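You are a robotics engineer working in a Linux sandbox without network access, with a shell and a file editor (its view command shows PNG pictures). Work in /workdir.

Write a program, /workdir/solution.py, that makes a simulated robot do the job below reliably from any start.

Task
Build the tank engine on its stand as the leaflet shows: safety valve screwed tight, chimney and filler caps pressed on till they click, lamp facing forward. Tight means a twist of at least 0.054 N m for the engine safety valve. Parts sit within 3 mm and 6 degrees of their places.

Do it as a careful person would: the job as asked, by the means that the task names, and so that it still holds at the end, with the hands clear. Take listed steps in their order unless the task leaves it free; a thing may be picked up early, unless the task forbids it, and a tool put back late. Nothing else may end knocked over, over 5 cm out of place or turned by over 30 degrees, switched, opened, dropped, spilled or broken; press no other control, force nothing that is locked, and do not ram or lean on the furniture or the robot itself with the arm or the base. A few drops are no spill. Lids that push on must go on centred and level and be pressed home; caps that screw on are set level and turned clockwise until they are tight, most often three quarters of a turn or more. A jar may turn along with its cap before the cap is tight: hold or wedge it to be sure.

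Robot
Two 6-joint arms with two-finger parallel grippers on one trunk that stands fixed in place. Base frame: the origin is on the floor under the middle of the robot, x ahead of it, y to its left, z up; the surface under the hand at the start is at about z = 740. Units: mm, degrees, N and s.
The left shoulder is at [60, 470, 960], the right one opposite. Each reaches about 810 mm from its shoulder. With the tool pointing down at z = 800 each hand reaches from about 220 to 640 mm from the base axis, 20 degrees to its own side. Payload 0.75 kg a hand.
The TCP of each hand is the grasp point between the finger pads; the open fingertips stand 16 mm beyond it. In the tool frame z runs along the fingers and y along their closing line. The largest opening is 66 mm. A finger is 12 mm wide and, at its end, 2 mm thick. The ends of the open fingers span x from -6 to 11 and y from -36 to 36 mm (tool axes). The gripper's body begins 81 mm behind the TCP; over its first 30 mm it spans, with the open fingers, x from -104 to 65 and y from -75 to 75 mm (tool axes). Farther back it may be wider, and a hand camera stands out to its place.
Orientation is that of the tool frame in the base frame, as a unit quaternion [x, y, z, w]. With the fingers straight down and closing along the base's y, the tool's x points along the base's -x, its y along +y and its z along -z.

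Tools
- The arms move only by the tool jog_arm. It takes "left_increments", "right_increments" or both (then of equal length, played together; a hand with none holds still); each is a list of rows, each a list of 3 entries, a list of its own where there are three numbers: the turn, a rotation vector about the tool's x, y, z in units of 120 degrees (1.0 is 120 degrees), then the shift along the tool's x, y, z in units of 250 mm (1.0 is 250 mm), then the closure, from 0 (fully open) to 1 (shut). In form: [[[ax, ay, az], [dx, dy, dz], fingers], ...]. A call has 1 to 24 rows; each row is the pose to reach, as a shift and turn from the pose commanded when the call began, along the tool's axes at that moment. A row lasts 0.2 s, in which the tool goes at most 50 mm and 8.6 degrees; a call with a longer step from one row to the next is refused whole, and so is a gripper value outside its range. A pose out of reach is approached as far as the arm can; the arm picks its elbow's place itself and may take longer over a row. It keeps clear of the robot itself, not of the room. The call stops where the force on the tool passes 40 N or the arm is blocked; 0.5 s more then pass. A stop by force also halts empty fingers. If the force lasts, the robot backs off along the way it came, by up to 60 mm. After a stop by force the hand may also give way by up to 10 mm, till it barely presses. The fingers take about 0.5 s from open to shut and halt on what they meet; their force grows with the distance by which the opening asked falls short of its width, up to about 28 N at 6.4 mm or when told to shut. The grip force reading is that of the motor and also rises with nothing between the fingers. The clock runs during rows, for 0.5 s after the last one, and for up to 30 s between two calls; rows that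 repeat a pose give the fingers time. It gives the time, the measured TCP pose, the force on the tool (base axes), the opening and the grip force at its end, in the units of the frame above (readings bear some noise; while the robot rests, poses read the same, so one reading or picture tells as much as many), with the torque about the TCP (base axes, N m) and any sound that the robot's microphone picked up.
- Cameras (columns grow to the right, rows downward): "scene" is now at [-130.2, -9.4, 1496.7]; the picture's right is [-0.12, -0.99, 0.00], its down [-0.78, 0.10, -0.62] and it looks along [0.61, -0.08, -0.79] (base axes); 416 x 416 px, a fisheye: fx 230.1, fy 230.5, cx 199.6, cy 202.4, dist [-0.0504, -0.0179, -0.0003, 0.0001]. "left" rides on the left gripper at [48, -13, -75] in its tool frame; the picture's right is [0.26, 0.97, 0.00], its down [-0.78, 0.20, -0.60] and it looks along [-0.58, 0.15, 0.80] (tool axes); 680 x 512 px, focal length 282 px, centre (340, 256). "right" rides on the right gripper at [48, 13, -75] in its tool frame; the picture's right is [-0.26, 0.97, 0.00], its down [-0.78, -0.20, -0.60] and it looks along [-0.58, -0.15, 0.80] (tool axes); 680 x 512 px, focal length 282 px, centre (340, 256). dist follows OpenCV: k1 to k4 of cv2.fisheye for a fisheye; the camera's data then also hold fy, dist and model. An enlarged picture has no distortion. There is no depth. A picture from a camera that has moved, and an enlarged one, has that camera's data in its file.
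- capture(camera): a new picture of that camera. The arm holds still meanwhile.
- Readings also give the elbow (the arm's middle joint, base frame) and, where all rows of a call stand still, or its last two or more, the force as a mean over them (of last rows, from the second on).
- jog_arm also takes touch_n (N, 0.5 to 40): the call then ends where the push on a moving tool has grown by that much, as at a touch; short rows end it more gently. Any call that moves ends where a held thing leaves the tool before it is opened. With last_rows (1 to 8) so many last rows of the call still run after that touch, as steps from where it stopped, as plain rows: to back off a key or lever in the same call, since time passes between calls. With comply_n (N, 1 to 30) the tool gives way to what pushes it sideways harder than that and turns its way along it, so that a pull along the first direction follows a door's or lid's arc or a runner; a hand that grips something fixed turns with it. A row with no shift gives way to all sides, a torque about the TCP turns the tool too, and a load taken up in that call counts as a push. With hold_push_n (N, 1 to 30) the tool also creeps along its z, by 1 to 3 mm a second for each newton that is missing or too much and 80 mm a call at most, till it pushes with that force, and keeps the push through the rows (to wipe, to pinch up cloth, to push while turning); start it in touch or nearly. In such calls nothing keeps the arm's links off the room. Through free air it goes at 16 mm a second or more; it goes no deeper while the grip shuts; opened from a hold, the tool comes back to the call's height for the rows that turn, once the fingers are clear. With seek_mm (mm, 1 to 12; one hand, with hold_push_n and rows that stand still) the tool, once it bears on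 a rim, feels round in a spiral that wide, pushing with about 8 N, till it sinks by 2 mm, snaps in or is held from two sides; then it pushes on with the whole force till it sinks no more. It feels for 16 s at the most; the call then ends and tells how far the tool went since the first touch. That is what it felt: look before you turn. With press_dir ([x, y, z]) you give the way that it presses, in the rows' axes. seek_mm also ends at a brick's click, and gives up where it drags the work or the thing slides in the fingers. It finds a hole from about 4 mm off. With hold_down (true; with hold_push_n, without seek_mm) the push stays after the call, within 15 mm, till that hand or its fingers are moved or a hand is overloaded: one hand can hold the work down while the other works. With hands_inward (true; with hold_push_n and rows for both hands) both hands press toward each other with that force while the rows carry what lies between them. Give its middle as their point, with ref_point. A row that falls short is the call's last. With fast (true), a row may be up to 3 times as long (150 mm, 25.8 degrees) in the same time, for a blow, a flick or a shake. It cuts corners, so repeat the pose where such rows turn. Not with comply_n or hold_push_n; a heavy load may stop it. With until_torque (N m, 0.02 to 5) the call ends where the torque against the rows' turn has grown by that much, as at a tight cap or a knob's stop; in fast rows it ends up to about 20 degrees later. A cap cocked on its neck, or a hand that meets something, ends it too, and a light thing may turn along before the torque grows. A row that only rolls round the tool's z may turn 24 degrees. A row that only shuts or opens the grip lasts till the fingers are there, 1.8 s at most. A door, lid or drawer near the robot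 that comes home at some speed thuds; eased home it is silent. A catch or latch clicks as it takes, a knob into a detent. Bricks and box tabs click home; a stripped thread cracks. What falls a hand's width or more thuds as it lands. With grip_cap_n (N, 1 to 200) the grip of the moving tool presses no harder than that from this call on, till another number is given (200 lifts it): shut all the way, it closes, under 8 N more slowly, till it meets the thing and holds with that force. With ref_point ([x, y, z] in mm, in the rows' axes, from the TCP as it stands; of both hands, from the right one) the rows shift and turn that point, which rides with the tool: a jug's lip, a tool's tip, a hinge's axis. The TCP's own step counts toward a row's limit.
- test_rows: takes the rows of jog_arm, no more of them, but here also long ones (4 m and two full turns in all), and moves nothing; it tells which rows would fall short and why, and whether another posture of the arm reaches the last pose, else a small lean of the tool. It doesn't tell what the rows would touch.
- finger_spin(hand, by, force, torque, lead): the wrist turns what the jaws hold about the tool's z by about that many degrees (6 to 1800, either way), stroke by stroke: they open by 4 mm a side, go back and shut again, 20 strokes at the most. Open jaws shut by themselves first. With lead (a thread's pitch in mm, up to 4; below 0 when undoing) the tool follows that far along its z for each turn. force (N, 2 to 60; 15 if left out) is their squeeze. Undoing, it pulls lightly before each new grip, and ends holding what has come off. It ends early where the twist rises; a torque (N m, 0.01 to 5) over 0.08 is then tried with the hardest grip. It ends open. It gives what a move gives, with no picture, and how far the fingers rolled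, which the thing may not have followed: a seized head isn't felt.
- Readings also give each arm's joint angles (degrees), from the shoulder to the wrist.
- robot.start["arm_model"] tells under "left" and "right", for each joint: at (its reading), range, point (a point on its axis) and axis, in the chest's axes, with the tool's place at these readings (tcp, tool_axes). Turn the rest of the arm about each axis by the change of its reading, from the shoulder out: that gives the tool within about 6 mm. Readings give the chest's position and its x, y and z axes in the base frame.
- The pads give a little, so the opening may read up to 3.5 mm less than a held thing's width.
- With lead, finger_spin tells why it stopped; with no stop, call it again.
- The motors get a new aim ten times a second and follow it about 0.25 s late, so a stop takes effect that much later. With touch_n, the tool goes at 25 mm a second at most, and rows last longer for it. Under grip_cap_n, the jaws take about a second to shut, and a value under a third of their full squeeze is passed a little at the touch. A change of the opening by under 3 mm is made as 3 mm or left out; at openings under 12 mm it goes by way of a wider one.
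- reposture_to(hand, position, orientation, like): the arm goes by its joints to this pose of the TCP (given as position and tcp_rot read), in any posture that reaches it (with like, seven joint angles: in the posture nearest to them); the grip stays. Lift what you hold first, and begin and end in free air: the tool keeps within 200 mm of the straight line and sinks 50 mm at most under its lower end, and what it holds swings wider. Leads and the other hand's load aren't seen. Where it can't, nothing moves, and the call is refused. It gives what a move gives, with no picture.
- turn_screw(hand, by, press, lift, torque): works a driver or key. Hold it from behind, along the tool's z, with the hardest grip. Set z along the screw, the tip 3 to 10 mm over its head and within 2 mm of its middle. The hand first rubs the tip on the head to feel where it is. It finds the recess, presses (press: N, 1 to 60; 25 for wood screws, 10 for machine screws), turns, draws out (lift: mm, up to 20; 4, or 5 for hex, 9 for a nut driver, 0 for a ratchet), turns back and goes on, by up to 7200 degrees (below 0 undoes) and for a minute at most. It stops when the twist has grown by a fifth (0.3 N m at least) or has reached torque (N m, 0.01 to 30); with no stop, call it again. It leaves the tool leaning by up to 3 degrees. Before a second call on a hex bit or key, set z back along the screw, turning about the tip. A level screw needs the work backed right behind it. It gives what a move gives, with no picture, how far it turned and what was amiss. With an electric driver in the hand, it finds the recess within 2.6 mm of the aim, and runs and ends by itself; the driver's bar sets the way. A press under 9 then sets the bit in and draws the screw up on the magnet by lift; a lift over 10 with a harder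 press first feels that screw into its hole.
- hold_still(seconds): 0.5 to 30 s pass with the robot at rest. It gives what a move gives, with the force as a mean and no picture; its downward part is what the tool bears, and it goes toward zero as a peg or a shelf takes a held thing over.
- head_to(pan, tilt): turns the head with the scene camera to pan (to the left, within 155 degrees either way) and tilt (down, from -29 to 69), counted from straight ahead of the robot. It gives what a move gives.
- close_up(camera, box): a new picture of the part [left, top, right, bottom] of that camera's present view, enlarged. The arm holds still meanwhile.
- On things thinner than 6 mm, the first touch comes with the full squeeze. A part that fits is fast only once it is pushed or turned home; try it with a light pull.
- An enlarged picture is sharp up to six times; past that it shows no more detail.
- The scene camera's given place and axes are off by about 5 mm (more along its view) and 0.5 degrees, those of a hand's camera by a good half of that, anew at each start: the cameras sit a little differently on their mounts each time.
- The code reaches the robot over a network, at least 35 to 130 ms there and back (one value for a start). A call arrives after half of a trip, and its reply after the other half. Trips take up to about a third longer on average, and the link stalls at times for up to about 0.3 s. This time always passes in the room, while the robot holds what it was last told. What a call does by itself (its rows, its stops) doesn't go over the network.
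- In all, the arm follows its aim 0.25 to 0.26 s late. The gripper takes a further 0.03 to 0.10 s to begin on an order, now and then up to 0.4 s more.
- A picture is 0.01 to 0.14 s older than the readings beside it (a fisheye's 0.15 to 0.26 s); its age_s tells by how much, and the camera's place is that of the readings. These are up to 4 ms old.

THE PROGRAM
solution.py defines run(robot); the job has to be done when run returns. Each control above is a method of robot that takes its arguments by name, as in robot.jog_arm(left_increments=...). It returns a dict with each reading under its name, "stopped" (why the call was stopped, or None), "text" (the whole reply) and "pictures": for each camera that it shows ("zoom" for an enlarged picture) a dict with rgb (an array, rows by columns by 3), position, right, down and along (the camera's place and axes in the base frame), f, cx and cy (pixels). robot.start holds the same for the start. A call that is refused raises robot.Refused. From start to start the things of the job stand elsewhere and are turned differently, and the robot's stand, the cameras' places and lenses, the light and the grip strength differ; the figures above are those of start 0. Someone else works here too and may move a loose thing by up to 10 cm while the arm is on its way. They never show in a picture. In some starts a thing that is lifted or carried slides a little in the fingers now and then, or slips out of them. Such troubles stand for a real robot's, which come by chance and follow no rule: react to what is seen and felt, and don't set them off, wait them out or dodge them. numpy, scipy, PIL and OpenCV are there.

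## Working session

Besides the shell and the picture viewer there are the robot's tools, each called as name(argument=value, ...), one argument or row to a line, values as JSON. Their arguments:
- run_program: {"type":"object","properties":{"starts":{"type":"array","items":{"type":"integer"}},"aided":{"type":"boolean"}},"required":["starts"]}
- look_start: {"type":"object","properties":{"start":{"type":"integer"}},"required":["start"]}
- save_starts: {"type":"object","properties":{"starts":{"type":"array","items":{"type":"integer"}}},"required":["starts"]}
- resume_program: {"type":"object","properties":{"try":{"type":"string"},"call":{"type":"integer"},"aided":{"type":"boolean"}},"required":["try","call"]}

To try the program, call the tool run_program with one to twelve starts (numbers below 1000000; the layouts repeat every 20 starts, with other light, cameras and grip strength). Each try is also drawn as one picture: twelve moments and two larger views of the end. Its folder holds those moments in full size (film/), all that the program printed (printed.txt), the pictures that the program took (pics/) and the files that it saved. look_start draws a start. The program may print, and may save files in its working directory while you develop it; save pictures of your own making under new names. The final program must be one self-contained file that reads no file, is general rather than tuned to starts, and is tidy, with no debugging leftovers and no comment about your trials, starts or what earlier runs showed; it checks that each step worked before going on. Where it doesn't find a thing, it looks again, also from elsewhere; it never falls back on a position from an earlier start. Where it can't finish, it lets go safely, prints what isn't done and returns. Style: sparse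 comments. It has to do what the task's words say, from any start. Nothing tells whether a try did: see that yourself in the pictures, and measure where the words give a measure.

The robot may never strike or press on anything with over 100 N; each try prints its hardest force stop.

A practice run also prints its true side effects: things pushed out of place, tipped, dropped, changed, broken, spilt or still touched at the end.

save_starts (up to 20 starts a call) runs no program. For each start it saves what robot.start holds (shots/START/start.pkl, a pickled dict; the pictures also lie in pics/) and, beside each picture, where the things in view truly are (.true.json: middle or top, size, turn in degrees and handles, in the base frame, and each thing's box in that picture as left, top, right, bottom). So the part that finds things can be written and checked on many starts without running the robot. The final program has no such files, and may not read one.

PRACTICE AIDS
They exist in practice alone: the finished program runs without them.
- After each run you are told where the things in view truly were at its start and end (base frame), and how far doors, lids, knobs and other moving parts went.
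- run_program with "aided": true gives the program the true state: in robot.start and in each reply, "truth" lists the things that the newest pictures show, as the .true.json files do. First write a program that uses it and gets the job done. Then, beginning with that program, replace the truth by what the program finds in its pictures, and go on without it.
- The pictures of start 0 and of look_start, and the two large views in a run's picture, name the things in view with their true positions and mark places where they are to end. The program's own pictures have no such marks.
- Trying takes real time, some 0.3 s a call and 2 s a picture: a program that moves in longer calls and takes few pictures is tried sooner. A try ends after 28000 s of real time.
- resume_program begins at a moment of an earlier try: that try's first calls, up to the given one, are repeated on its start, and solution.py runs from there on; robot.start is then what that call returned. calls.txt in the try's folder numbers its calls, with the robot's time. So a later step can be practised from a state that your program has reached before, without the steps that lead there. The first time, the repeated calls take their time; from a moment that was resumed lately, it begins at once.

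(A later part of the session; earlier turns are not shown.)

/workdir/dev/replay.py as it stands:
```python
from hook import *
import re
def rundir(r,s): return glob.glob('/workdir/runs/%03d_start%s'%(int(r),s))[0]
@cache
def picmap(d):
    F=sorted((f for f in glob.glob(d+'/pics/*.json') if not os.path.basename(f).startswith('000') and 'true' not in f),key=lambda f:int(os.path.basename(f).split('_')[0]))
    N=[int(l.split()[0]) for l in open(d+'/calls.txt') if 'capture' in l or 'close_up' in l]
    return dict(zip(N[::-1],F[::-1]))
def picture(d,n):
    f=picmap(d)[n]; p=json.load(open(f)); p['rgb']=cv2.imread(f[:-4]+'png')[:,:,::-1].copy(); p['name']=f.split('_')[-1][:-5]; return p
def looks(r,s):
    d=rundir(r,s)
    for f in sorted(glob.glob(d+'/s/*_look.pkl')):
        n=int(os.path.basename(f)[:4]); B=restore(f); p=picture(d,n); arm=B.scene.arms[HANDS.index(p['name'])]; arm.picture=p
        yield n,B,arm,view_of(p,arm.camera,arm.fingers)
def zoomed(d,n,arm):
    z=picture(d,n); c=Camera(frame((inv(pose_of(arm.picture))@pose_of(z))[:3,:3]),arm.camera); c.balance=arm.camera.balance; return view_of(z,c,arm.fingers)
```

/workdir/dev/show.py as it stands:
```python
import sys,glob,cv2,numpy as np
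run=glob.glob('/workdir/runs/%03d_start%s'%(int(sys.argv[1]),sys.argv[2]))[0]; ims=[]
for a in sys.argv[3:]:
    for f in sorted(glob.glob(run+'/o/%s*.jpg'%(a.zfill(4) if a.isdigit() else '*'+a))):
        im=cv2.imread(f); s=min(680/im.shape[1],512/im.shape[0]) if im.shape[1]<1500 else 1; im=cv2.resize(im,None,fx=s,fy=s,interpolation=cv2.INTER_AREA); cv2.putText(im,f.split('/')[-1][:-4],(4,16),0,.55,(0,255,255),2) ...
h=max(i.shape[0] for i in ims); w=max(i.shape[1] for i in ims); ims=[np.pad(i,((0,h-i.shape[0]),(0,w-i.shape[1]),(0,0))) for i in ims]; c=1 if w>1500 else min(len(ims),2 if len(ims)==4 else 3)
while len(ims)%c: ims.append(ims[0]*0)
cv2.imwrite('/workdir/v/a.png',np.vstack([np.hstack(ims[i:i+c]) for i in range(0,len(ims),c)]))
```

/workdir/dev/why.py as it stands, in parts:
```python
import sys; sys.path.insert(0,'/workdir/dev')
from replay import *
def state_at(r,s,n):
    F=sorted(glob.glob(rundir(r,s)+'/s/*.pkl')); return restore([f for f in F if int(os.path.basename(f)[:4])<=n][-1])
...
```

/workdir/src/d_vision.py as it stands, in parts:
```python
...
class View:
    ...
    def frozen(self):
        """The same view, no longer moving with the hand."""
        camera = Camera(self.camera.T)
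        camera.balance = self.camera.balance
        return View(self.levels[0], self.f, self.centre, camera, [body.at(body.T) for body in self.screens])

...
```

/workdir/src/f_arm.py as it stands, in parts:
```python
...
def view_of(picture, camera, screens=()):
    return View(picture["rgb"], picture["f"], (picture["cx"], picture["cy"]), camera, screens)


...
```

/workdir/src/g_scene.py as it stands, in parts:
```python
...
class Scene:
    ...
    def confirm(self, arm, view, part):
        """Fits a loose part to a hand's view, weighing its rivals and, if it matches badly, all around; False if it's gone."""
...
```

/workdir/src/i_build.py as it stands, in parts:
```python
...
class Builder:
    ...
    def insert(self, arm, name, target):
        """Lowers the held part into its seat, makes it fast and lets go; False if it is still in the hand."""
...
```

```bash
cd /workdir; ls runs/029_start1/s | tail -3; tail -4 runs/029_start1/calls.txt; sed -n 1,306p src/d_vision.py | sed -n '60,306p'
```

```text
0171_look.pkl
0172_after_frontwheelset.pkl
0174_look.pkl
172 279.1 s close_up
173 282.4 s jog_arm
174 282.5 s capture
175 282.6 s close_up
PAINT_TABLE = paint_table()


def shade(rgb):
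    r, g, b = np.moveaxis(np.minimum(rgb, 255).astype(np.int32) >> 2, -1, 0)
    return r << 12 | g << 6 | b


def paint_chance(rgb, paint):
    return np.where(paint < 0, 0.5, PAINT_TABLE[paint, shade(rgb)])


class Camera(Body):
    def __init__(self, local, carrier=None):
        super().__init__("camera", None, local, carrier)
        self.balance = np.ones(3, np.float32)


class View:
    """A pinhole picture, the camera that took it and what else stood in its way."""

    def __init__(self, rgb, f, centre, camera, screens=()):
        self.levels, self.f, self.centre = [rgb], f, np.array(centre, float)
        self.camera, self.screens = camera, list(screens)
        self.size = np.array(rgb.shape[1::-1])

    @property
    def eye(self):
        return self.camera.T[:3, 3]

    def frozen(self):
        """The same view, no longer moving with the hand."""
        camera = Camera(self.camera.T)
        camera.balance = self.camera.balance
        return View(self.levels[0], self.f, self.centre, camera, [body.at(body.T) for body in self.screens])

    def shows(self, body, others):
        """The share of a body that is in the picture and not hidden."""
        points = apply(body.T, body.shape.skin(60)[0])
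        return np.mean(self.holds(self.project(points), 8) & in_sight(self.eye, points, [*others, *self.screens], 3))

    def project(self, points):
        T = self.camera.T
        c = (points - T[:3, 3]) @ T[:3, :3]
        return c[..., :2] / np.maximum(c[..., 2:], 1e-3) * self.f + self.centre

    def rays(self, uv):
        flat = (np.asarray(uv, float) - self.centre) / self.f
        return unit(np.insert(flat, 2, 1, -1) @ self.camera.T[:3, :3].T)

    def holds(self, uv, margin=2):
        return np.all((uv > margin) & (uv < self.size - margin), -1)

    def colours(self, uv, step=1.0):
        """Colours at a grid of pixels that lie about a step apart."""
        level = int(np.clip(np.log2(step * 1.2), 0, 4))
        while len(self.levels) <= level:
            self.levels.append(cv2.pyrDown(self.levels[-1]))
        at = ((uv - 0.5) / 2 ** level).astype(np.float32).reshape(len(uv), -1, 2)
        rgb = cv2.remap(self.levels[level], at, None, cv2.INTER_LINEAR, borderMode=cv2.BORDER_REPLICATE)
        return rgb.reshape(uv.shape[:-1] + (3,)) * self.camera.balance


# ---------------------------------------------------------------- fitting bodies to the edges in pictures

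class Edges(namedtuple("Edges", "offsets weights step noise worth")):
    """For each sample of an outline, the likeliest edges across it in a picture."""

    def chances(self, moved, blur):
        width = np.maximum(blur * self.step, 1.3 * self.noise)
        return self.weights * np.exp(-0.5 * ((self.offsets - moved[..., None]) / width[:, None]) ** 2)

    def match(self, moved, blur):
        """The likely offset of each sample's edge, and the belief in it, once the samples have moved."""
        chances = self.chances(moved, blur)
        total = chances.sum(-1)
        return np.sum(chances * self.offsets, -1) / (total + 1e-12), total / (total + 0.06)


class Outline:
    """Even samples of the edges that a body shows to a camera."""

    def __init__(self, body, view, others, count):
        shape, T = body.shape, body.T
        eye = apply(inv(T), view.eye)
        start, run = shape.segments[:, 0], shape.segments[:, 1] - shape.segments[:, 0]
        facing = np.einsum("nkj,nj->nk", shape.sides, eye - start) > 0
        k = np.flatnonzero(np.where(shape.sharp, facing.any(1), facing[:, 0] != facing[:, 1]))
        k = k[view.holds(view.project(apply(T, start[k] + run[k] / 2)))]
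        ray = start[k] - eye
        length = np.cumsum(norm(np.cross(run[k], ray)) / np.sum(ray * ray, 1))
        total = length[-1] if len(k) else 0
        count = min(count, int(total * view.f / 2))
        place = (np.arange(count) + 0.5) / max(count, 1) * total
        i = np.searchsorted(length, place)
        k, share = k[i], 1 - (length[i] - place) / np.diff(length, prepend=0)[i]
        points = start[k] + run[k] * share[:, None] + shape.inset[k]
        across = unit(np.cross(run[k], points - eye))
        across *= np.where(np.einsum("nkj,nj->n", shape.sides[k], across) < 0, -1, 1)[:, None]
        distance = norm(points - eye)
        both = points - shape.inset[k] + across * np.array([-0.1, 0.1])[:, None, None]
        hit, face = (x.reshape(2, -1) for x in shape.cast(eye, both.reshape(-1, 3)))
        paints = np.where(face < 0, -1, shape.face_paints[face])
        behind = (hit[1] - 1) * distance
        flush = np.sum(shape.face_normals[face[0]] * shape.face_normals[face[1]], 1) > 0.75
        seam = flush & (paints[0] == paints[1]) & (behind < 1.5)
        keep = np.flatnonzero((behind > -1) & (face[0] >= 0) & ~seam & (paints != COAL).all(0))
        points = apply(T, points[keep])
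        hit, paint = first_hit(view.eye, apply(T, both[1, keep]), others)
        beyond = (hit - 1) * distance[keep]
        outer = np.where(beyond < behind[keep], paint, paints[1, keep])
        clear = (beyond > -1) & view.holds(view.project(points), 3)
        keep = keep[clear]
        self.body, self.view, self.segment, self.share = body, view, k[keep], share[keep]
        self.points, self.across, self.distance = points[clear], across[keep] @ T[:3, :3].T, distance[keep]
        self.inner, self.outer = paints[0, keep], outer[clear]
        self.spacing = total / max(count, 1) * self.distance

    def search(self, reach):
        """Looks across each sample for the three likeliest edges: their offsets (mm) and weights."""
        view, n = self.view, len(self.points)
        uv = view.project(self.points)
        sideways = view.project(self.points + 0.1 * self.across) * 10 - uv * 10
        tangent = unit(np.cross(self.across, self.points - view.eye))
        lengthways = view.project(self.points + 0.1 * tangent) * 10 - uv * 10
        pixel = 1 / norm(sideways)
        step = np.maximum(reach * self.distance / np.median(self.distance) / 10, 0.7 * pixel)
        grid = (uv[:, None, None] + np.arange(-14, 15)[:, None] * (sideways * step[:, None])[:, None, None]
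                + np.array([-1.5, 0, 1.5])[:, None, None] * (lengthways * step[:, None])[:, None, None])
        rgb = view.colours(grid, np.median(step / pixel))
        mean = (rgb[:, 0] + rgb[:, 1] + rgb[:, 2]) / 3
        line = mean @ TONE_AXES.T
        slope = norm(line[:, 4:] + 2 * line[:, 3:-1] - 2 * line[:, 1:-3] - line[:, :-4]) / 3
        skew = norm((rgb[:, 2, 3:-3] - rgb[:, 0, 3:-3]) @ TONE_AXES.T) * 0.8
        before, here, after = slope[:, :-2], slope[:, 1:-1], slope[:, 2:]
        faint = 0.055 * (line[:, :-6, 0] + line[:, 6:, 0] + 40)
        weight = (here > before) * (here >= after) * here ** 2 / (here ** 2 + faint ** 2)
        weight *= (here ** 2 / (here ** 2 + skew ** 2 + 1e-9)) ** 2 * view.holds(grid[:, 1, 3:-3])
        own = paint_chance(mean, self.inner[:, None])
        weight *= (0.2 + 0.8 * own[:, :-6]) * (1 - 0.7 * own[:, 6:] * (self.inner != self.outer)[:, None])
        best = np.arange(n)[:, None], np.argsort(-weight, 1)[:, :3]
        fine = (before - after)[best] / np.minimum(2 * (before - 2 * here + after)[best], -1e-9)
        self.edges = Edges((best[1] - 11 + np.clip(fine, -1, 1)) * step[:, None], weight[best], step,
                           np.hypot(0.1, np.maximum(0.4 * pixel, 0.3 * step)),
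                           np.minimum(self.spacing / 3, 1) * np.minimum(0.7 / pixel, 1) ** 3)
        return self

    def borne_out(self, blur=1.0):
        """The length of the edges that lie where they should."""
        return self.spacing @ self.edges.match(np.zeros(len(self.points)), blur)[1]

    def lever(self, body):
        """How far the samples move across for a shift (mm) and a turn (degrees) of a body."""
        sign = self.body.rides_on(body) - self.view.camera.rides_on(body)
        return sign * np.hstack([self.across, np.radians(np.cross(self.points - body.middle, self.across))])


def leeway(shift_mm, turn_deg, axes=np.eye(3)):
    """Covariance of a pose, from spreads along some axes."""
    basis = np.kron(np.eye(2), axes)
    return basis @ np.diag(np.r_[np.broadcast_to(shift_mm, 3), np.broadcast_to(turn_deg, 3)] ** 2.0) @ basis.T


def offset(body, T):
    """Shift of a body's middle, and its turn, from another pose of it."""
    return np.r_[body.middle - body.at(T).middle, rotvec(body.T[:3, :3] @ T[:3, :3].T)]


def nudge(body, change):
    body.T = shift(change[:3]) @ turned(body.T, rot(change[3:]), body.middle)


def outlines(views, seen, others, reach, count):
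    found = []
    for view in views:
        for body in seen:
            screens = [b for b in (*seen, *others, *view.screens) if b is not body]
            line = Outline(body, view, screens, count)
            if len(line.points) > 5:
                found.append(line.search(reach))
    return found


def fit(views, seen, free, others=(), reaches=(4, 2, 1), count=260, homes=None, guesses=0):
    """Moves the free bodies, each within its leeway, till the edges of the seen ones lie on those in the views.

    Of so many guesses the best are followed up. Returns the covariance of each free body's pose."""
    bodies = list(free)
    homes = {body: body.local for body in bodies} | (homes or {})
    spread = block_diag(*[free[body] for body in bodies])
    prior = np.linalg.inv(spread)
    for reach in reaches:
        lines = outlines(views, seen, others, reach, count)
        if not lines:
            break
        edges = Edges(*[np.concatenate([getattr(line.edges, name) for line in lines]) for name in Edges._fields])
        lever = np.vstack([np.hstack([line.lever(body) for body in bodies]) for line in lines])
        away = np.concatenate([offset(b, b.carrier.T @ homes[b] if b.carrier else homes[b]) for b in bodies])

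        def merit(changes, blur):
            seen_so = np.log(edges.chances(changes @ lever.T, blur).sum(-1) + 0.06) @ edges.worth
            return seen_so - 0.5 * np.sum((changes + away) @ prior * (changes + away), -1)

        changes = np.zeros((1, len(prior)))
        if guesses:
            tries = 1.5 * RANDOM.multivariate_normal(np.zeros(len(prior)), spread, guesses) - away
            changes = np.vstack([changes, tries[np.argsort(-merit(tries, 2.5))[:11]]])
        for blur in (5, 3.5, 2.5, 1.7, 1.2, 0.8, 0.8)[2 if guesses else 0:]:
            offsets, belief = edges.match(changes @ lever.T, blur)
            pulls = lever.T * (belief * edges.worth / (edges.noise ** 2 + (0.5 * blur * edges.step) ** 2))[:, None]
            normals = prior + pulls @ lever
            changes = np.linalg.solve(normals, pulls @ offsets[..., None] - (prior @ away)[:, None])[..., 0]
        best, guesses = np.argmax(merit(changes, 1)), 0
        spread = np.linalg.inv(normals[best])
        for k, body in enumerate(bodies):
            nudge(body, changes[best, 6 * k:6 * k + 6])
    return {body: spread[6 * k:6 * k + 6, 6 * k:6 * k + 6] for k, body in enumerate(bodies)}


Evidence = namedtuple("Evidence", "total match share")


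def evidence(views, body, others):
    """How much speaks for a body at its pose, how well it matches (0 to 1) and how much of it is in sight."""
    points, normals, piece, area = body.shape.skin(1500)
    points, normals, paints = apply(body.T, points), normals @ body.T[:3, :3].T, body.shape.paints[piece]
    total, painted, edged, share = 0.0, np.zeros(2), np.zeros(2), 0.0
    for view in views:
        screens = [b for b in (*others, *view.screens) if b is not body]
        facing = np.sum(normals * unit(view.eye - points), 1)
        i = np.flatnonzero(facing > 0.15)
        i = i[in_sight(view.eye, points[i], [body])]
        hit, behind = first_hit(view.eye, points[i], screens)
        uv = view.project(points[i])
        weight = facing[i] * area * (hit > 1 - 1.5 / norm(points[i] - view.eye)) * view.holds(uv)
        share = max(share, weight.sum() / (facing[i].sum() * area + 1e-9))
        if weight.sum() == 0:
            continue
        rgb = view.colours(uv[:, None])[:, 0]
        own = paint_chance(rgb, paints[i])
        rare = (np.bincount(paints[i], facing[i]) / facing[i].sum() + 0.03)[paints[i]] ** -0.5
        total += weight * rare @ (own - 0.5 * paint_chance(rgb, behind) - 0.35) / 3
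        painted += weight @ own, weight.sum()
        for line in outlines([view], [body], screens, 1.2, 300):
            total += line.borne_out() - 0.4 * line.spacing.sum()
            edged += line.borne_out(), line.spacing.sum()
    return Evidence(total, np.sqrt(painted[0] * edged[0] / (painted[1] * edged[1] + 1e-9)), share)
```

```bash
cd /workdir; cat > /tmp/w4.py <<'E'
import sys; sys.path.insert(0,'/workdir/dev')
from why import *
d=rundir(29,1); B=state_at(29,1,174); S=B.scene; p=picture(d,174); arm=S.arms[HANDS.index(p['name'])]; arm.picture=p; v=view_of(p,arm.camera,arm.fingers).frozen()
part=[p for p in S.loose if p.kind=='wheelset'][0]; arm.close_up=lambda view,b: zoomed(d,175,arm)
print(part.rivals)
S.confirm(arm,v,part)
E
python3 /tmp/w4.py 2>&1 | tail -12; sed -n '/exam toolbox/,$p' runs/029_start3/trace.txt | awk '$1>=270 && $1<=345' | grep -v "follow" | cut -c1-170
```

```text
[(0, array([[ 1.  ,  0.  ,  0.  ,  0.  ],
       [ 0.  ,  0.98, -0.22, -0.  ],
       [-0.  ,  0.22,  0.98,  0.  ],
       [ 0.  ,  0.  ,  0.  ,  1.  ]]))]
277 414s    settle [[0.8, 0.4, -0.2], [0.7, 0.4, -0.2]] calls 8
280 417s     creep [0.1, 1.8, 0.2] [0.2, 0.1, 0.1] F 4
281 419s     grip 30.60 w 30.50 f 0.00 [0.7, 1.0, 8.0]
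290 434s   exam toolbox True m 0.80 sh 1.00 [2.8, 0.3, 0.7, -1.6, 21.7, 0.5] up 0.93 riv [] truth-me [-2.4, 2.1, -0.4] t21 y-90.0
290 434s NOT SEATED toolbox m 0.80 [0.4, 0.4, 3.5] [22.0, 0.2, -0.1] hd -90 views 2 truth-me [-2.4, 2.1, -0.4] t21 y-90.0 cpu 36 wall 611
290 434s  plan toolbox left cost 2.69 final tilts 15 37 w 30.50 0.0s
293 439s   exam toolbox True m 0.88 sh 1.00 [0.1, -0.0, -0.4, 0.9, 0.2, -0.2] up 0.93 riv [] truth-me [-2.5, 2.1, -0.0] t21 y-90.0
301 451s    settle [[1.0, 0.3, -0.0]] calls 8
302 452s     creep [-0.3, 0.7, -0.8] [0.2, 0.4, 0.1] F 14
303 454s     grip 0.00 w 29.50 f 32.60 [0.5, -0.9, 0.6]
306 455s   load toolbox True m 0.88 sh 1.00 [-0.4, 0.1, 0.1, -0.5, 0.6, -0.1] w 29.50 truth-me [-2.3, 1.5, 0.4] t21 y-90.0
306 455s  plan toolbox left cost 1.57 final tilts 15 37 w 29.50 0.0s
309 457s   load toolbox True m 0.92 sh 1.00 [-0.8, 0.1, 2.2, 2.1, 2.4, 1.3] w 29.50 truth-me [-3.1, 1.8, 2.8] t1 y-89.0
317 470s    settle [[-0.1, 0.7, 0.7], [-0.2, 0.6, 0.6]] calls 8
319 472s     creep [0.2, -0.1, 0.5] [0.0, -0.2, -0.2] F 2
320 473s     grip 39.50 w 39.50 f 0.10 [-0.3, 0.3, -1.7]
325 477s    look left [-0.6, -0.2, -0.6, 0.0, -0.1, -0.0]
326 477s SEATED toolbox m 0.81 [0.5, -0.1, -0.2] [0.8, 0.1, 0.1] hd 90 views 2 truth-me [-2.2, 2.3, 1.0] t0 y-90.0 cpu 38 wall 659
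326 477s FITTED toolbox
326 477s  plan tank left cost 7.11 stage [364.  -0. 749.] tilts 8 7 w 21.00 1.1s
326 477s  plan tank left cost 7.11 stage [392.  -0. 749.] tilts 7 8 w 21.00 1.0s
328 484s   exam tank True m 0.90 sh 1.00 [0.5, -0.2, -0.2, 0.0, -0.5, -0.1] up 1.00 riv [] truth-me [-3.3, 2.3, -0.0] t0 y99.0
332 490s    settle [[0.1, 1.0, -0.3]] calls 4
333 491s     creep [0.5, -0.4, 0.1] [-0.2, -0.3, -0.1] F 4
334 492s     grip 0.00 w 20.20 f 32.70 [0.2, 0.2, -0.3]
336 494s   load tank True m 0.88 sh 1.00 [-0.3, 0.1, 0.1, -0.3, -0.1, -0.1] w 20.20 truth-me [-3.2, 2.8, 0.1] t0 y99.0
336 494s  plan tank left cost 6.88 stage [364.  -0. 749.] tilts 8 8 w 20.20 1.0s
339 502s    look left [0.1, 0.4, -1.4, 0.1, 0.1, 0.0]
339 502s   load tank True m 0.85 sh 1.00 [-0.1, -0.1, -0.2, 0.9, 0.3, 0.1] w 20.20 truth-me [-2.0, 2.3, -0.4] t1 y-90.0
342 505s     creep [1.4, -5.0, 0.6] [-0.5, 0.1, -0.1] F 1
343 507s     grip 36.20 w 36.20 f 0.00 [0.4, 0.1, -0.6]
344 509s  plan tank right cost 2.64 final tilts 44 45 w 21.00 0.1s
344 509s  plan tank left cost 7.25 stage [437. 120. 749.] tilts 7 8 w 21.00 1.3s
```

```bash
cd /workdir; awk '$1>=255 && $1<=290' runs/029_start3/trace.txt | cut -c1-170; python3 dev/show.py 29 3 268 269 285 290; grep -h " grip " runs/029_start*/trace.txt | awk '{z=$NF; gsub(/[\]]/,"",z); if (z>2.5||z<-3.5) print}' | head -40
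```

```text
255 371s     follow toolbox [0.4, -1.7, -2.1] q3 109 F 9
257 371s   load toolbox True m 0.87 sh 1.00 [-0.1, -0.1, 0.4, 0.8, 2.1, -0.3] w 14.50 truth-me [-1.9, 2.5, 1.1] t0 y-179.0
257 371s  plan toolbox right cost 2.18 final tilts 38 35 w 14.50 0.0s
259 380s     follow toolbox [-1.1, -1.3, -0.4] q3 38 F 18
261 380s   load toolbox False m 0.76 sh 1.00 [-0.2, -0.8, 2.7, -1.7, 11.6, 3.5] w 14.50 truth-me [-1.9, 1.4, 3.5] t3 y-91.0
261 380s  plan toolbox right cost 6.51 stage [368.  -0. 749.] tilts 35 24 w 14.50 0.7s
263 390s     follow toolbox [-0.5, 1.3, 1.8] q3 55 F 5
264 390s    look right [-0.1, 0.6, -0.6, -0.0, 0.0, -0.1]
265 390s   load toolbox False m 0.86 sh 1.00 [0.2, 0.8, -2.1, 1.2, -7.3, -3.3] w 14.50 truth-me [-2.7, 1.6, 1.6] t14 y153.0
265 390s  plan toolbox right cost 4.72 final tilts 24 31 w 14.50 0.0s
267 400s     follow toolbox [0.5, -0.8, 0.5] q3 26 F 19
269 400s   load toolbox True m 0.80 sh 1.00 [0.0, -0.2, 0.2, 0.0, 1.2, 0.7] w 14.50 truth-me [-2.5, 1.6, 1.6] t7 y-90.0
270 402s     follow toolbox [1.4, -0.6, -0.6] q3 22 F 11
271 404s     follow toolbox [1.0, -1.4, -1.8] q3 23 F 6
272 406s     follow toolbox [-0.2, 0.9, 4.7] q3 23 F 19
273 407s     follow toolbox [-1.8, 1.2, -4.6] q3 24 F 7
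274 409s     follow toolbox [0.9, -0.5, 5.9] q3 22 F 4
275 411s     follow toolbox [1.4, -1.6, 0.6] q3 23 F 16
276 412s     follow toolbox [1.8, 1.0, 11.2] q3 19 F 10
277 414s     follow toolbox [-0.6, -0.5, 0.4] q3 24 F 17
277 414s    settle [[0.8, 0.4, -0.2], [0.7, 0.4, -0.2]] calls 8
280 417s     creep [0.1, 1.8, 0.2] [0.2, 0.1, 0.1] F 4
281 419s     grip 30.60 w 30.50 f 0.00 [0.7, 1.0, 8.0]
282 422s     follow None [0.1, 0.6, 5.5] q3 23 F 10
286 431s     follow None [1.3, 0.1, -0.8] q3 110 F 7
287 434s     follow None [1.3, -2.0, -1.5] q3 70 F 10
290 434s   exam toolbox True m 0.80 sh 1.00 [2.8, 0.3, 0.7, -1.6, 21.7, 0.5] up 0.93 riv [] truth-me [-2.4, 2.1, -0.4] t21 y-90.0
290 434s NOT SEATED toolbox m 0.80 [0.4, 0.4, 3.5] [22.0, 0.2, -0.1] hd -90 views 2 truth-me [-2.4, 2.1, -0.4] t21 y-90.0 cpu 36 wall 611
290 434s  plan toolbox left cost 2.69 final tilts 15 37 w 30.50 0.0s
94 127s     grip 26.60 w 26.70 f 0.00 [1.0, 0.1, -0.2]
138 212s     grip 0.00 w 6.20 f 28.40 [-0.3, 0.3, -0.9]
152 231s     grip 22.20 w 22.00 f 0.00 [-0.0, -0.3, -1.4]
180 264s     grip 22.20 w 22.30 f 0.10 [0.2, -1.0, -0.9]
193 284s     grip 0.00 w 29.80 f 27.70 [0.3, -0.0, -0.1]
210 305s     grip 45.80 w 45.90 f 0.00 [0.1, -0.1, -0.2]
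222 322s     grip 0.00 w 14.60 f 28.00 [-0.3, 0.1, -0.4]
234 335s     grip 30.60 w 30.40 f 0.00 [-1.0, 0.6, -2.0]
261 380s     grip 36.10 w 36.30 f 0.10 [-0.4, 0.3, -3.0]
274 408s     grip 0.00 w 20.10 f 28.60 [0.2, -0.0, -0.1]
290 434s     grip 36.10 w 36.30 f 0.00 [0.3, -0.9, -0.4]
310 473s     grip 36.10 w 36.30 f 0.00 [0.1, 0.2, -0.5]
319 494s     grip 0.00 w 20.10 f 28.10 [0.3, -0.5, -0.2]
331 514s     grip 36.10 w 36.30 f 0.10 [0.4, 0.3, -0.4]
366 568s     grip 0.00 w 47.10 f 28.20 [-0.2, 0.1, -0.2]
381 588s     grip 63.10 w 63.20 f 0.10 [-0.2, 0.1, -0.2]
427 679s     grip 0.00 w 41.50 f 27.80 [0.3, -0.2, -0.1]
445 706s     grip 51.50 w 51.50 f 0.00 [0.3, -0.2, -1.1]
476 758s     grip 0.00 w 14.60 f 28.10 [0.3, 0.8, -0.2]
487 773s     grip 0.00 w 14.90 f 14.80 [0.1, -0.0, -0.0]
489 779s     grip 26.00 w 26.00 f 0.10 [-0.1, 0.1, -2.1]
496 797s     grip 26.00 w 26.00 f 0.10 [-0.7, 0.7, -1.0]
502 813s     grip 26.00 w 25.70 f 0.20 [-0.9, 0.4, -2.4]
505 821s     grip 0.00 w 14.90 f 13.00 [-0.8, -0.0, -0.2]
508 829s     grip 26.00 w 26.00 f 0.10 [-0.9, -0.1, -1.1]
514 845s     grip 26.00 w 26.00 f 0.00 [-0.7, -0.1, -2.6]
520 861s     grip 26.00 w 26.00 f 0.00 [-0.4, -0.1, -1.9]
526 877s     grip 26.00 w 25.70 f 0.00 [-0.5, -0.1, -1.7]
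532 893s     grip 26.00 w 26.00 f 0.10 [-0.5, -0.3, -1.2]
538 910s     grip 26.00 w 26.00 f 0.10 [-0.4, -0.0, -0.5]
544 926s     grip 26.00 w 25.70 f 0.20 [0.0, 0.0, -1.4]
547 934s     grip 0.00 w 14.90 f 13.40 [-0.3, 0.2, -0.0]
549 938s     grip 30.60 w 31.00 f 0.00 [-0.3, 0.2, -2.4]
568 963s     grip 0.00 w 14.90 f 13.10 [0.8, -0.5, -1.0]
569 964s     grip 0.00 w 14.90 f 13.30 [-0.1, 0.1, -0.0]
576 980s     grip 30.90 w 31.00 f 0.00 [0.3, 0.4, -0.5]
587 995s     grip 0.00 w 20.10 f 28.00 [-0.4, 1.0, -0.3]
603 1020s     grip 30.10 w 30.10 f 0.10 [-0.4, 0.2, -1.5]
615 1036s     grip 0.00 w 24.20 f 27.80 [-0.2, -0.1, -0.3]
632 1059s     grip 40.20 w 40.30 f 0.00 [-0.7, 0.0, -2.7]
```

View /workdir/v/a.png

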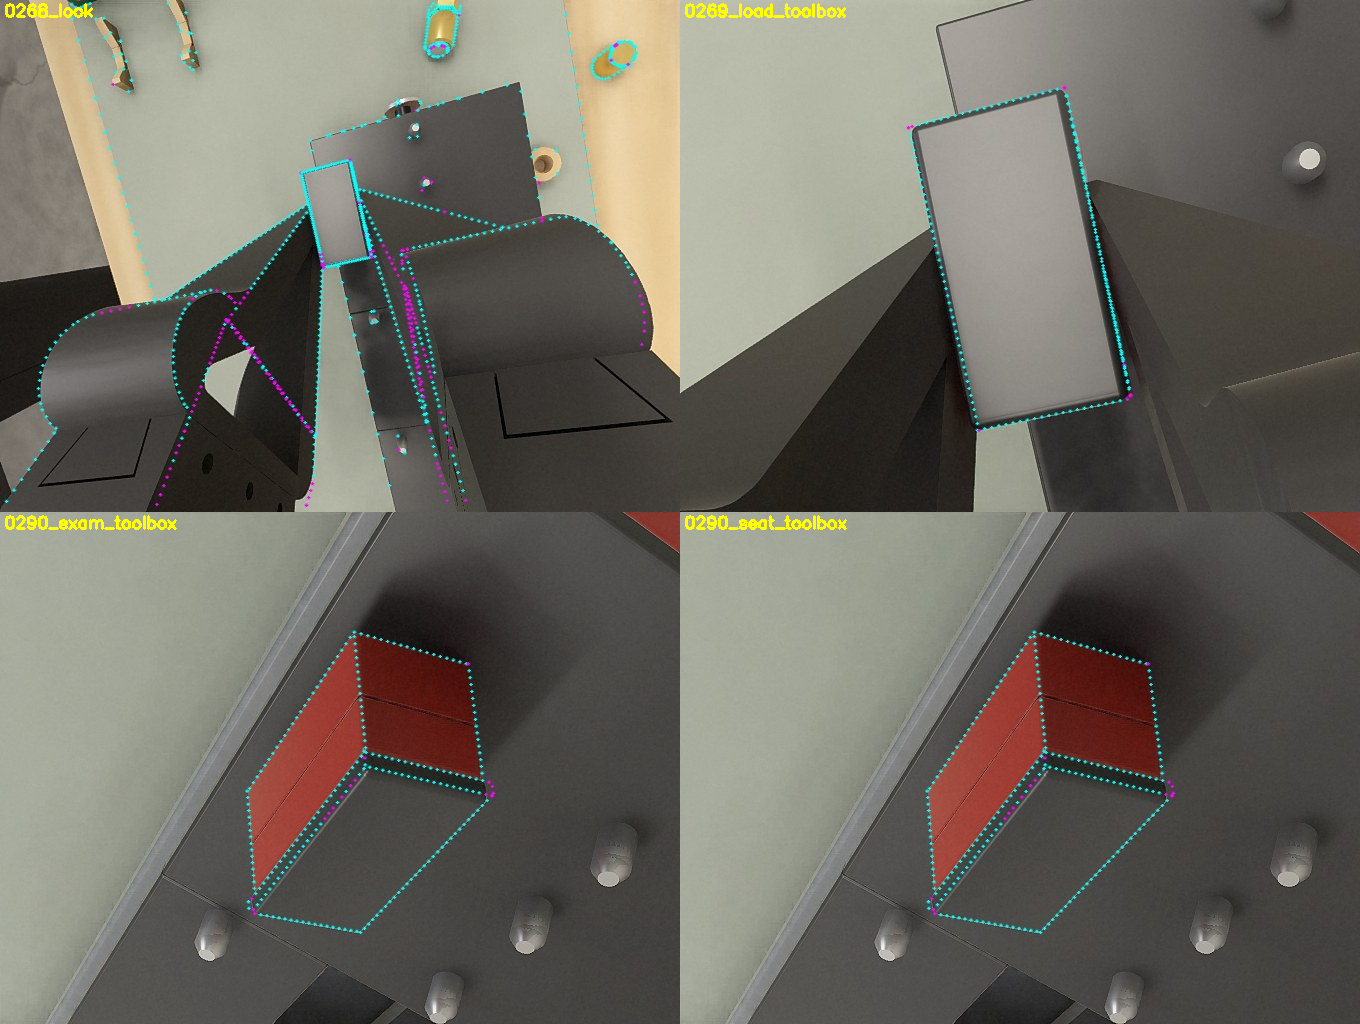

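```bash
cd /workdir; awk '$1>=436 && $1<=600' runs/029_start3/trace.txt | grep -v "follow" | cut -c1-170; python3 dev/show.py 29 3 458 459 473 498 499 528 
```

```text
438 641s   load smokebox True m 0.78 sh 1.00 [-0.1, 0.1, -0.0, -0.2, 0.0, 0.3] w 46.60 truth-me [-3.5, 1.6, -0.3] t2 y-90.0
444 648s     creep [-0.9, -2.7, 1.0] [-0.0, 0.1, 0.6] F 16
445 649s     grip 62.60 w 62.60 f 0.10 [1.1, 0.6, -5.3]
446 651s  plan smokebox left cost 1.23 final tilts 30 30 w 48.00 0.1s
450 658s   exam smokebox True m 0.74 sh 1.00 [-0.2, -1.5, -0.4, 0.9, -0.4, 0.3] up 1.00 riv [] truth-me [-3.5, 1.9, -0.9] t0 y-89.0
454 664s    settle [[-0.7, 0.6, 1.5]] calls 4
455 665s     creep [-0.6, 0.0, -0.1] [0.3, 0.1, 0.1] F 4
456 666s     grip 0.00 w 47.00 f 32.70 [-0.0, -0.1, -0.0]
459 668s   load smokebox True m 0.76 sh 1.00 [-0.2, -0.1, -0.3, -0.3, -0.7, 0.6] w 47.00 truth-me [-3.4, 0.9, -0.0] t0 y-89.0
459 668s  plan smokebox left cost 0.70 final tilts 29 31 w 47.00 0.0s
462 672s   load smokebox True m 0.79 sh 1.00 [-0.1, 0.0, -0.0, 0.0, -0.1, -0.1] w 47.00 truth-me [-2.2, 1.9, -0.5] t2 y-90.0
466 678s    settle [[-0.3, 0.2, 0.2], [-0.3, 0.2, 0.2]] calls 4
469 681s     creep [1.7, -1.5, 5.3] [-0.7, -0.6, 0.2] F 13
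470 683s >>> smokebox: the smokebox didn't go down
470 683s  plan smokebox left cost 0.71 final tilts 31 31 w 47.00 0.0s
473 685s   load smokebox True m 0.80 sh 1.00 [0.2, 0.1, -0.1, -0.4, -2.6, -0.4] w 47.00 truth-me [-2.4, 1.8, -0.2] t1 y-90.0
479 694s    settle [[0.1, 0.1, 1.2], [0.1, 0.0, 1.1]] calls 6
482 697s     creep [0.5, -1.3, 5.0] [-0.7, -0.3, 0.2] F 9
483 699s >>> smokebox: the smokebox didn't go down
483 699s  plan smokebox left cost 5.81 stage [493. 255. 749.] tilts 33 33 w 47.00 1.1s
486 703s   load smokebox True m 0.79 sh 1.00 [-0.0, 0.0, -0.0, -0.3, -1.6, -0.3] w 47.00 truth-me [-3.5, 2.4, -0.7] t1 y-110.0
488 706s     creep [-0.9, -1.1, 0.9] [-0.0, 0.2, 0.1] F 3
489 707s     grip 63.00 w 63.10 f 0.10 [-0.3, 0.1, -1.0]
490 709s  plan smokebox left cost 1.25 final tilts 30 30 w 48.00 0.1s
493 710s   exam smokebox True m 0.77 sh 1.00 [-0.5, -0.6, -0.2, 1.6, -0.7, -0.2] up 1.00 riv [] truth-me [-3.6, 1.8, -0.9] t0 y-110.0
495 713s    settle [[0.2, 1.4, 2.7]] calls 2
496 714s     creep [-0.6, -0.2, 0.2] [0.1, 0.2, 0.0] F 4
497 716s     grip 0.00 w 47.00 f 33.20 [0.2, -0.2, -0.1]
500 717s   load smokebox True m 0.79 sh 1.00 [0.2, 0.0, -0.3, 0.4, -0.4, 0.1] w 47.00 truth-me [-3.6, 2.0, -0.3] t0 y-110.0
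500 717s  plan smokebox left cost 0.79 final tilts 29 30 w 47.00 0.0s
503 720s   load smokebox True m 0.80 sh 1.00 [-0.1, -0.0, -0.1, -0.0, -0.1, 0.2] w 47.00 truth-me [-2.2, 2.0, -0.8] t2 y-90.0
507 727s    settle [[0.0, 0.6, -0.2], [-0.0, 0.5, -0.1]] calls 4
510 730s     creep [1.1, -3.8, 6.5] [-1.0, -0.5, 0.1] F 16
511 731s >>> smokebox: the smokebox didn't go down
511 731s  plan smokebox left cost 0.85 final tilts 30 30 w 47.00 0.0s
514 733s   load smokebox True m 0.79 sh 1.00 [0.2, 0.0, -0.3, 0.0, -2.9, -0.1] w 47.00 truth-me [-2.5, 1.7, -0.5] t1 y-90.0
520 742s    settle [[-0.3, -0.2, 0.4], [-0.3, -0.3, 0.3]] calls 6
523 745s     creep [0.8, -1.9, 5.4] [-1.1, -0.0, 0.3] F 14
524 747s >>> smokebox: the smokebox didn't go down
524 747s  plan smokebox left cost 5.87 stage [493. 255. 749.] tilts 33 33 w 47.00 1.1s
527 751s   load smokebox True m 0.77 sh 1.00 [0.1, 0.1, -0.2, -0.5, -2.9, -0.3] w 47.00 truth-me [-3.9, 1.7, 0.0] t1 y-110.0
529 754s     creep [-0.6, -1.7, 0.9] [0.1, 0.4, 0.1] F 2
530 755s     grip 63.00 w 63.10 f 0.10 [0.1, 0.0, 0.0]
531 757s  plan smokebox left cost 1.30 final tilts 30 30 w 48.00 0.1s
534 759s   exam smokebox True m 0.75 sh 1.00 [-0.4, -0.5, -0.0, 1.9, -1.0, -0.3] up 1.00 riv [] truth-me [-4.0, 1.3, -1.1] t0 y-110.0
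536 762s    settle [[0.7, 1.2, 2.3]] calls 2
537 763s     creep [-1.1, -0.2, -0.5] [-0.1, 0.4, 0.2] F 3
538 765s     grip 0.00 w 47.00 f 33.00 [0.1, -0.2, 0.1]
541 766s   load smokebox True m 0.78 sh 1.00 [0.2, -0.1, -0.1, 0.9, -0.2, 0.8] w 47.00 truth-me [-3.7, 2.0, -0.2] t0 y-110.0
541 766s  plan smokebox left cost 0.92 final tilts 28 30 w 47.00 0.0s
544 770s   load smokebox True m 0.79 sh 1.00 [-0.0, 0.0, -0.0, 0.0, 0.1, -0.1] w 47.00 truth-me [-2.7, 1.6, -0.5] t2 y-90.0
550 779s    settle [[-0.4, -0.3, -0.9], [-0.4, -0.4, -0.8]] calls 6
552 781s     creep [0.0, 0.8, 0.4] [0.2, 0.0, 0.1] F 4
553 782s     grip 63.00 w 63.10 f 0.10 [-0.8, -1.1, 0.1]
559 789s SEATED smokebox m 0.73 [-0.6, -0.1, 0.3] [-0.1, -0.5, 0.0] hd 89 views 2 truth-me [-1.8, 2.6, 0.2] t0 y-90.0 cpu 55 wall 1032
559 789s FITTED smokebox
559 789s  plan boiler left cost 5.66 final tilts 45 45 w 42.00 0.2s
561 793s   exam boiler True m 0.79 sh 1.00 [0.3, -0.1, -0.1, 0.2, -0.4, -0.0] up 1.00 riv [] truth-me [-3.7, 2.9, -0.2] t0 y-94.0
565 799s    settle [[-0.1, 0.1, 1.4]] calls 4
566 800s     creep [0.2, 0.5, 0.2] [0.2, -0.0, -0.1] F 11
567 802s     grip 0.00 w 41.40 f 33.20 [0.3, 0.0, -0.2]
569 803s   load boiler True m 0.80 sh 1.00 [0.2, 0.0, -0.0, -0.1, 0.3, -0.3] w 41.40 truth-me [-3.3, 2.2, -0.1] t0 y-93.0
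569 803s  plan boiler left cost 2.93 final tilts 45 45 w 41.40 0.1s
571 808s   load boiler True m 0.80 sh 1.00 [-0.0, 0.0, -0.0, -0.1, -0.1, -0.1] w 41.40 truth-me [-2.2, 2.5, 0.2] t0 y-91.0
577 817s    settle [[0.6, -1.3, 5.7], [0.7, -1.3, 6.2]] calls 6
582 822s     creep [-0.3, -1.0, 0.1] [-0.1, -0.2, -0.2] F 7
590 834s    settle [[0.5, -0.1, 2.8], [0.6, -0.1, 3.0]] calls 8
592 836s     creep [0.7, -1.6, 7.3] [-0.4, -0.4, -0.1] F 3
593 839s >>> boiler: the boiler didn't go down
593 839s  plan boiler left cost 2.98 final tilts 43 44 w 41.40 0.1s
595 842s    look left [0.8, -0.6, -0.2, 0.1, 0.1, 0.0]
595 842s   load boiler True m 0.79 sh 1.00 [0.4, -0.0, -0.3, 0.0, 2.5, 0.0] w 41.40 truth-me [-2.5, 3.2, 0.6] t4 y-90.0
```

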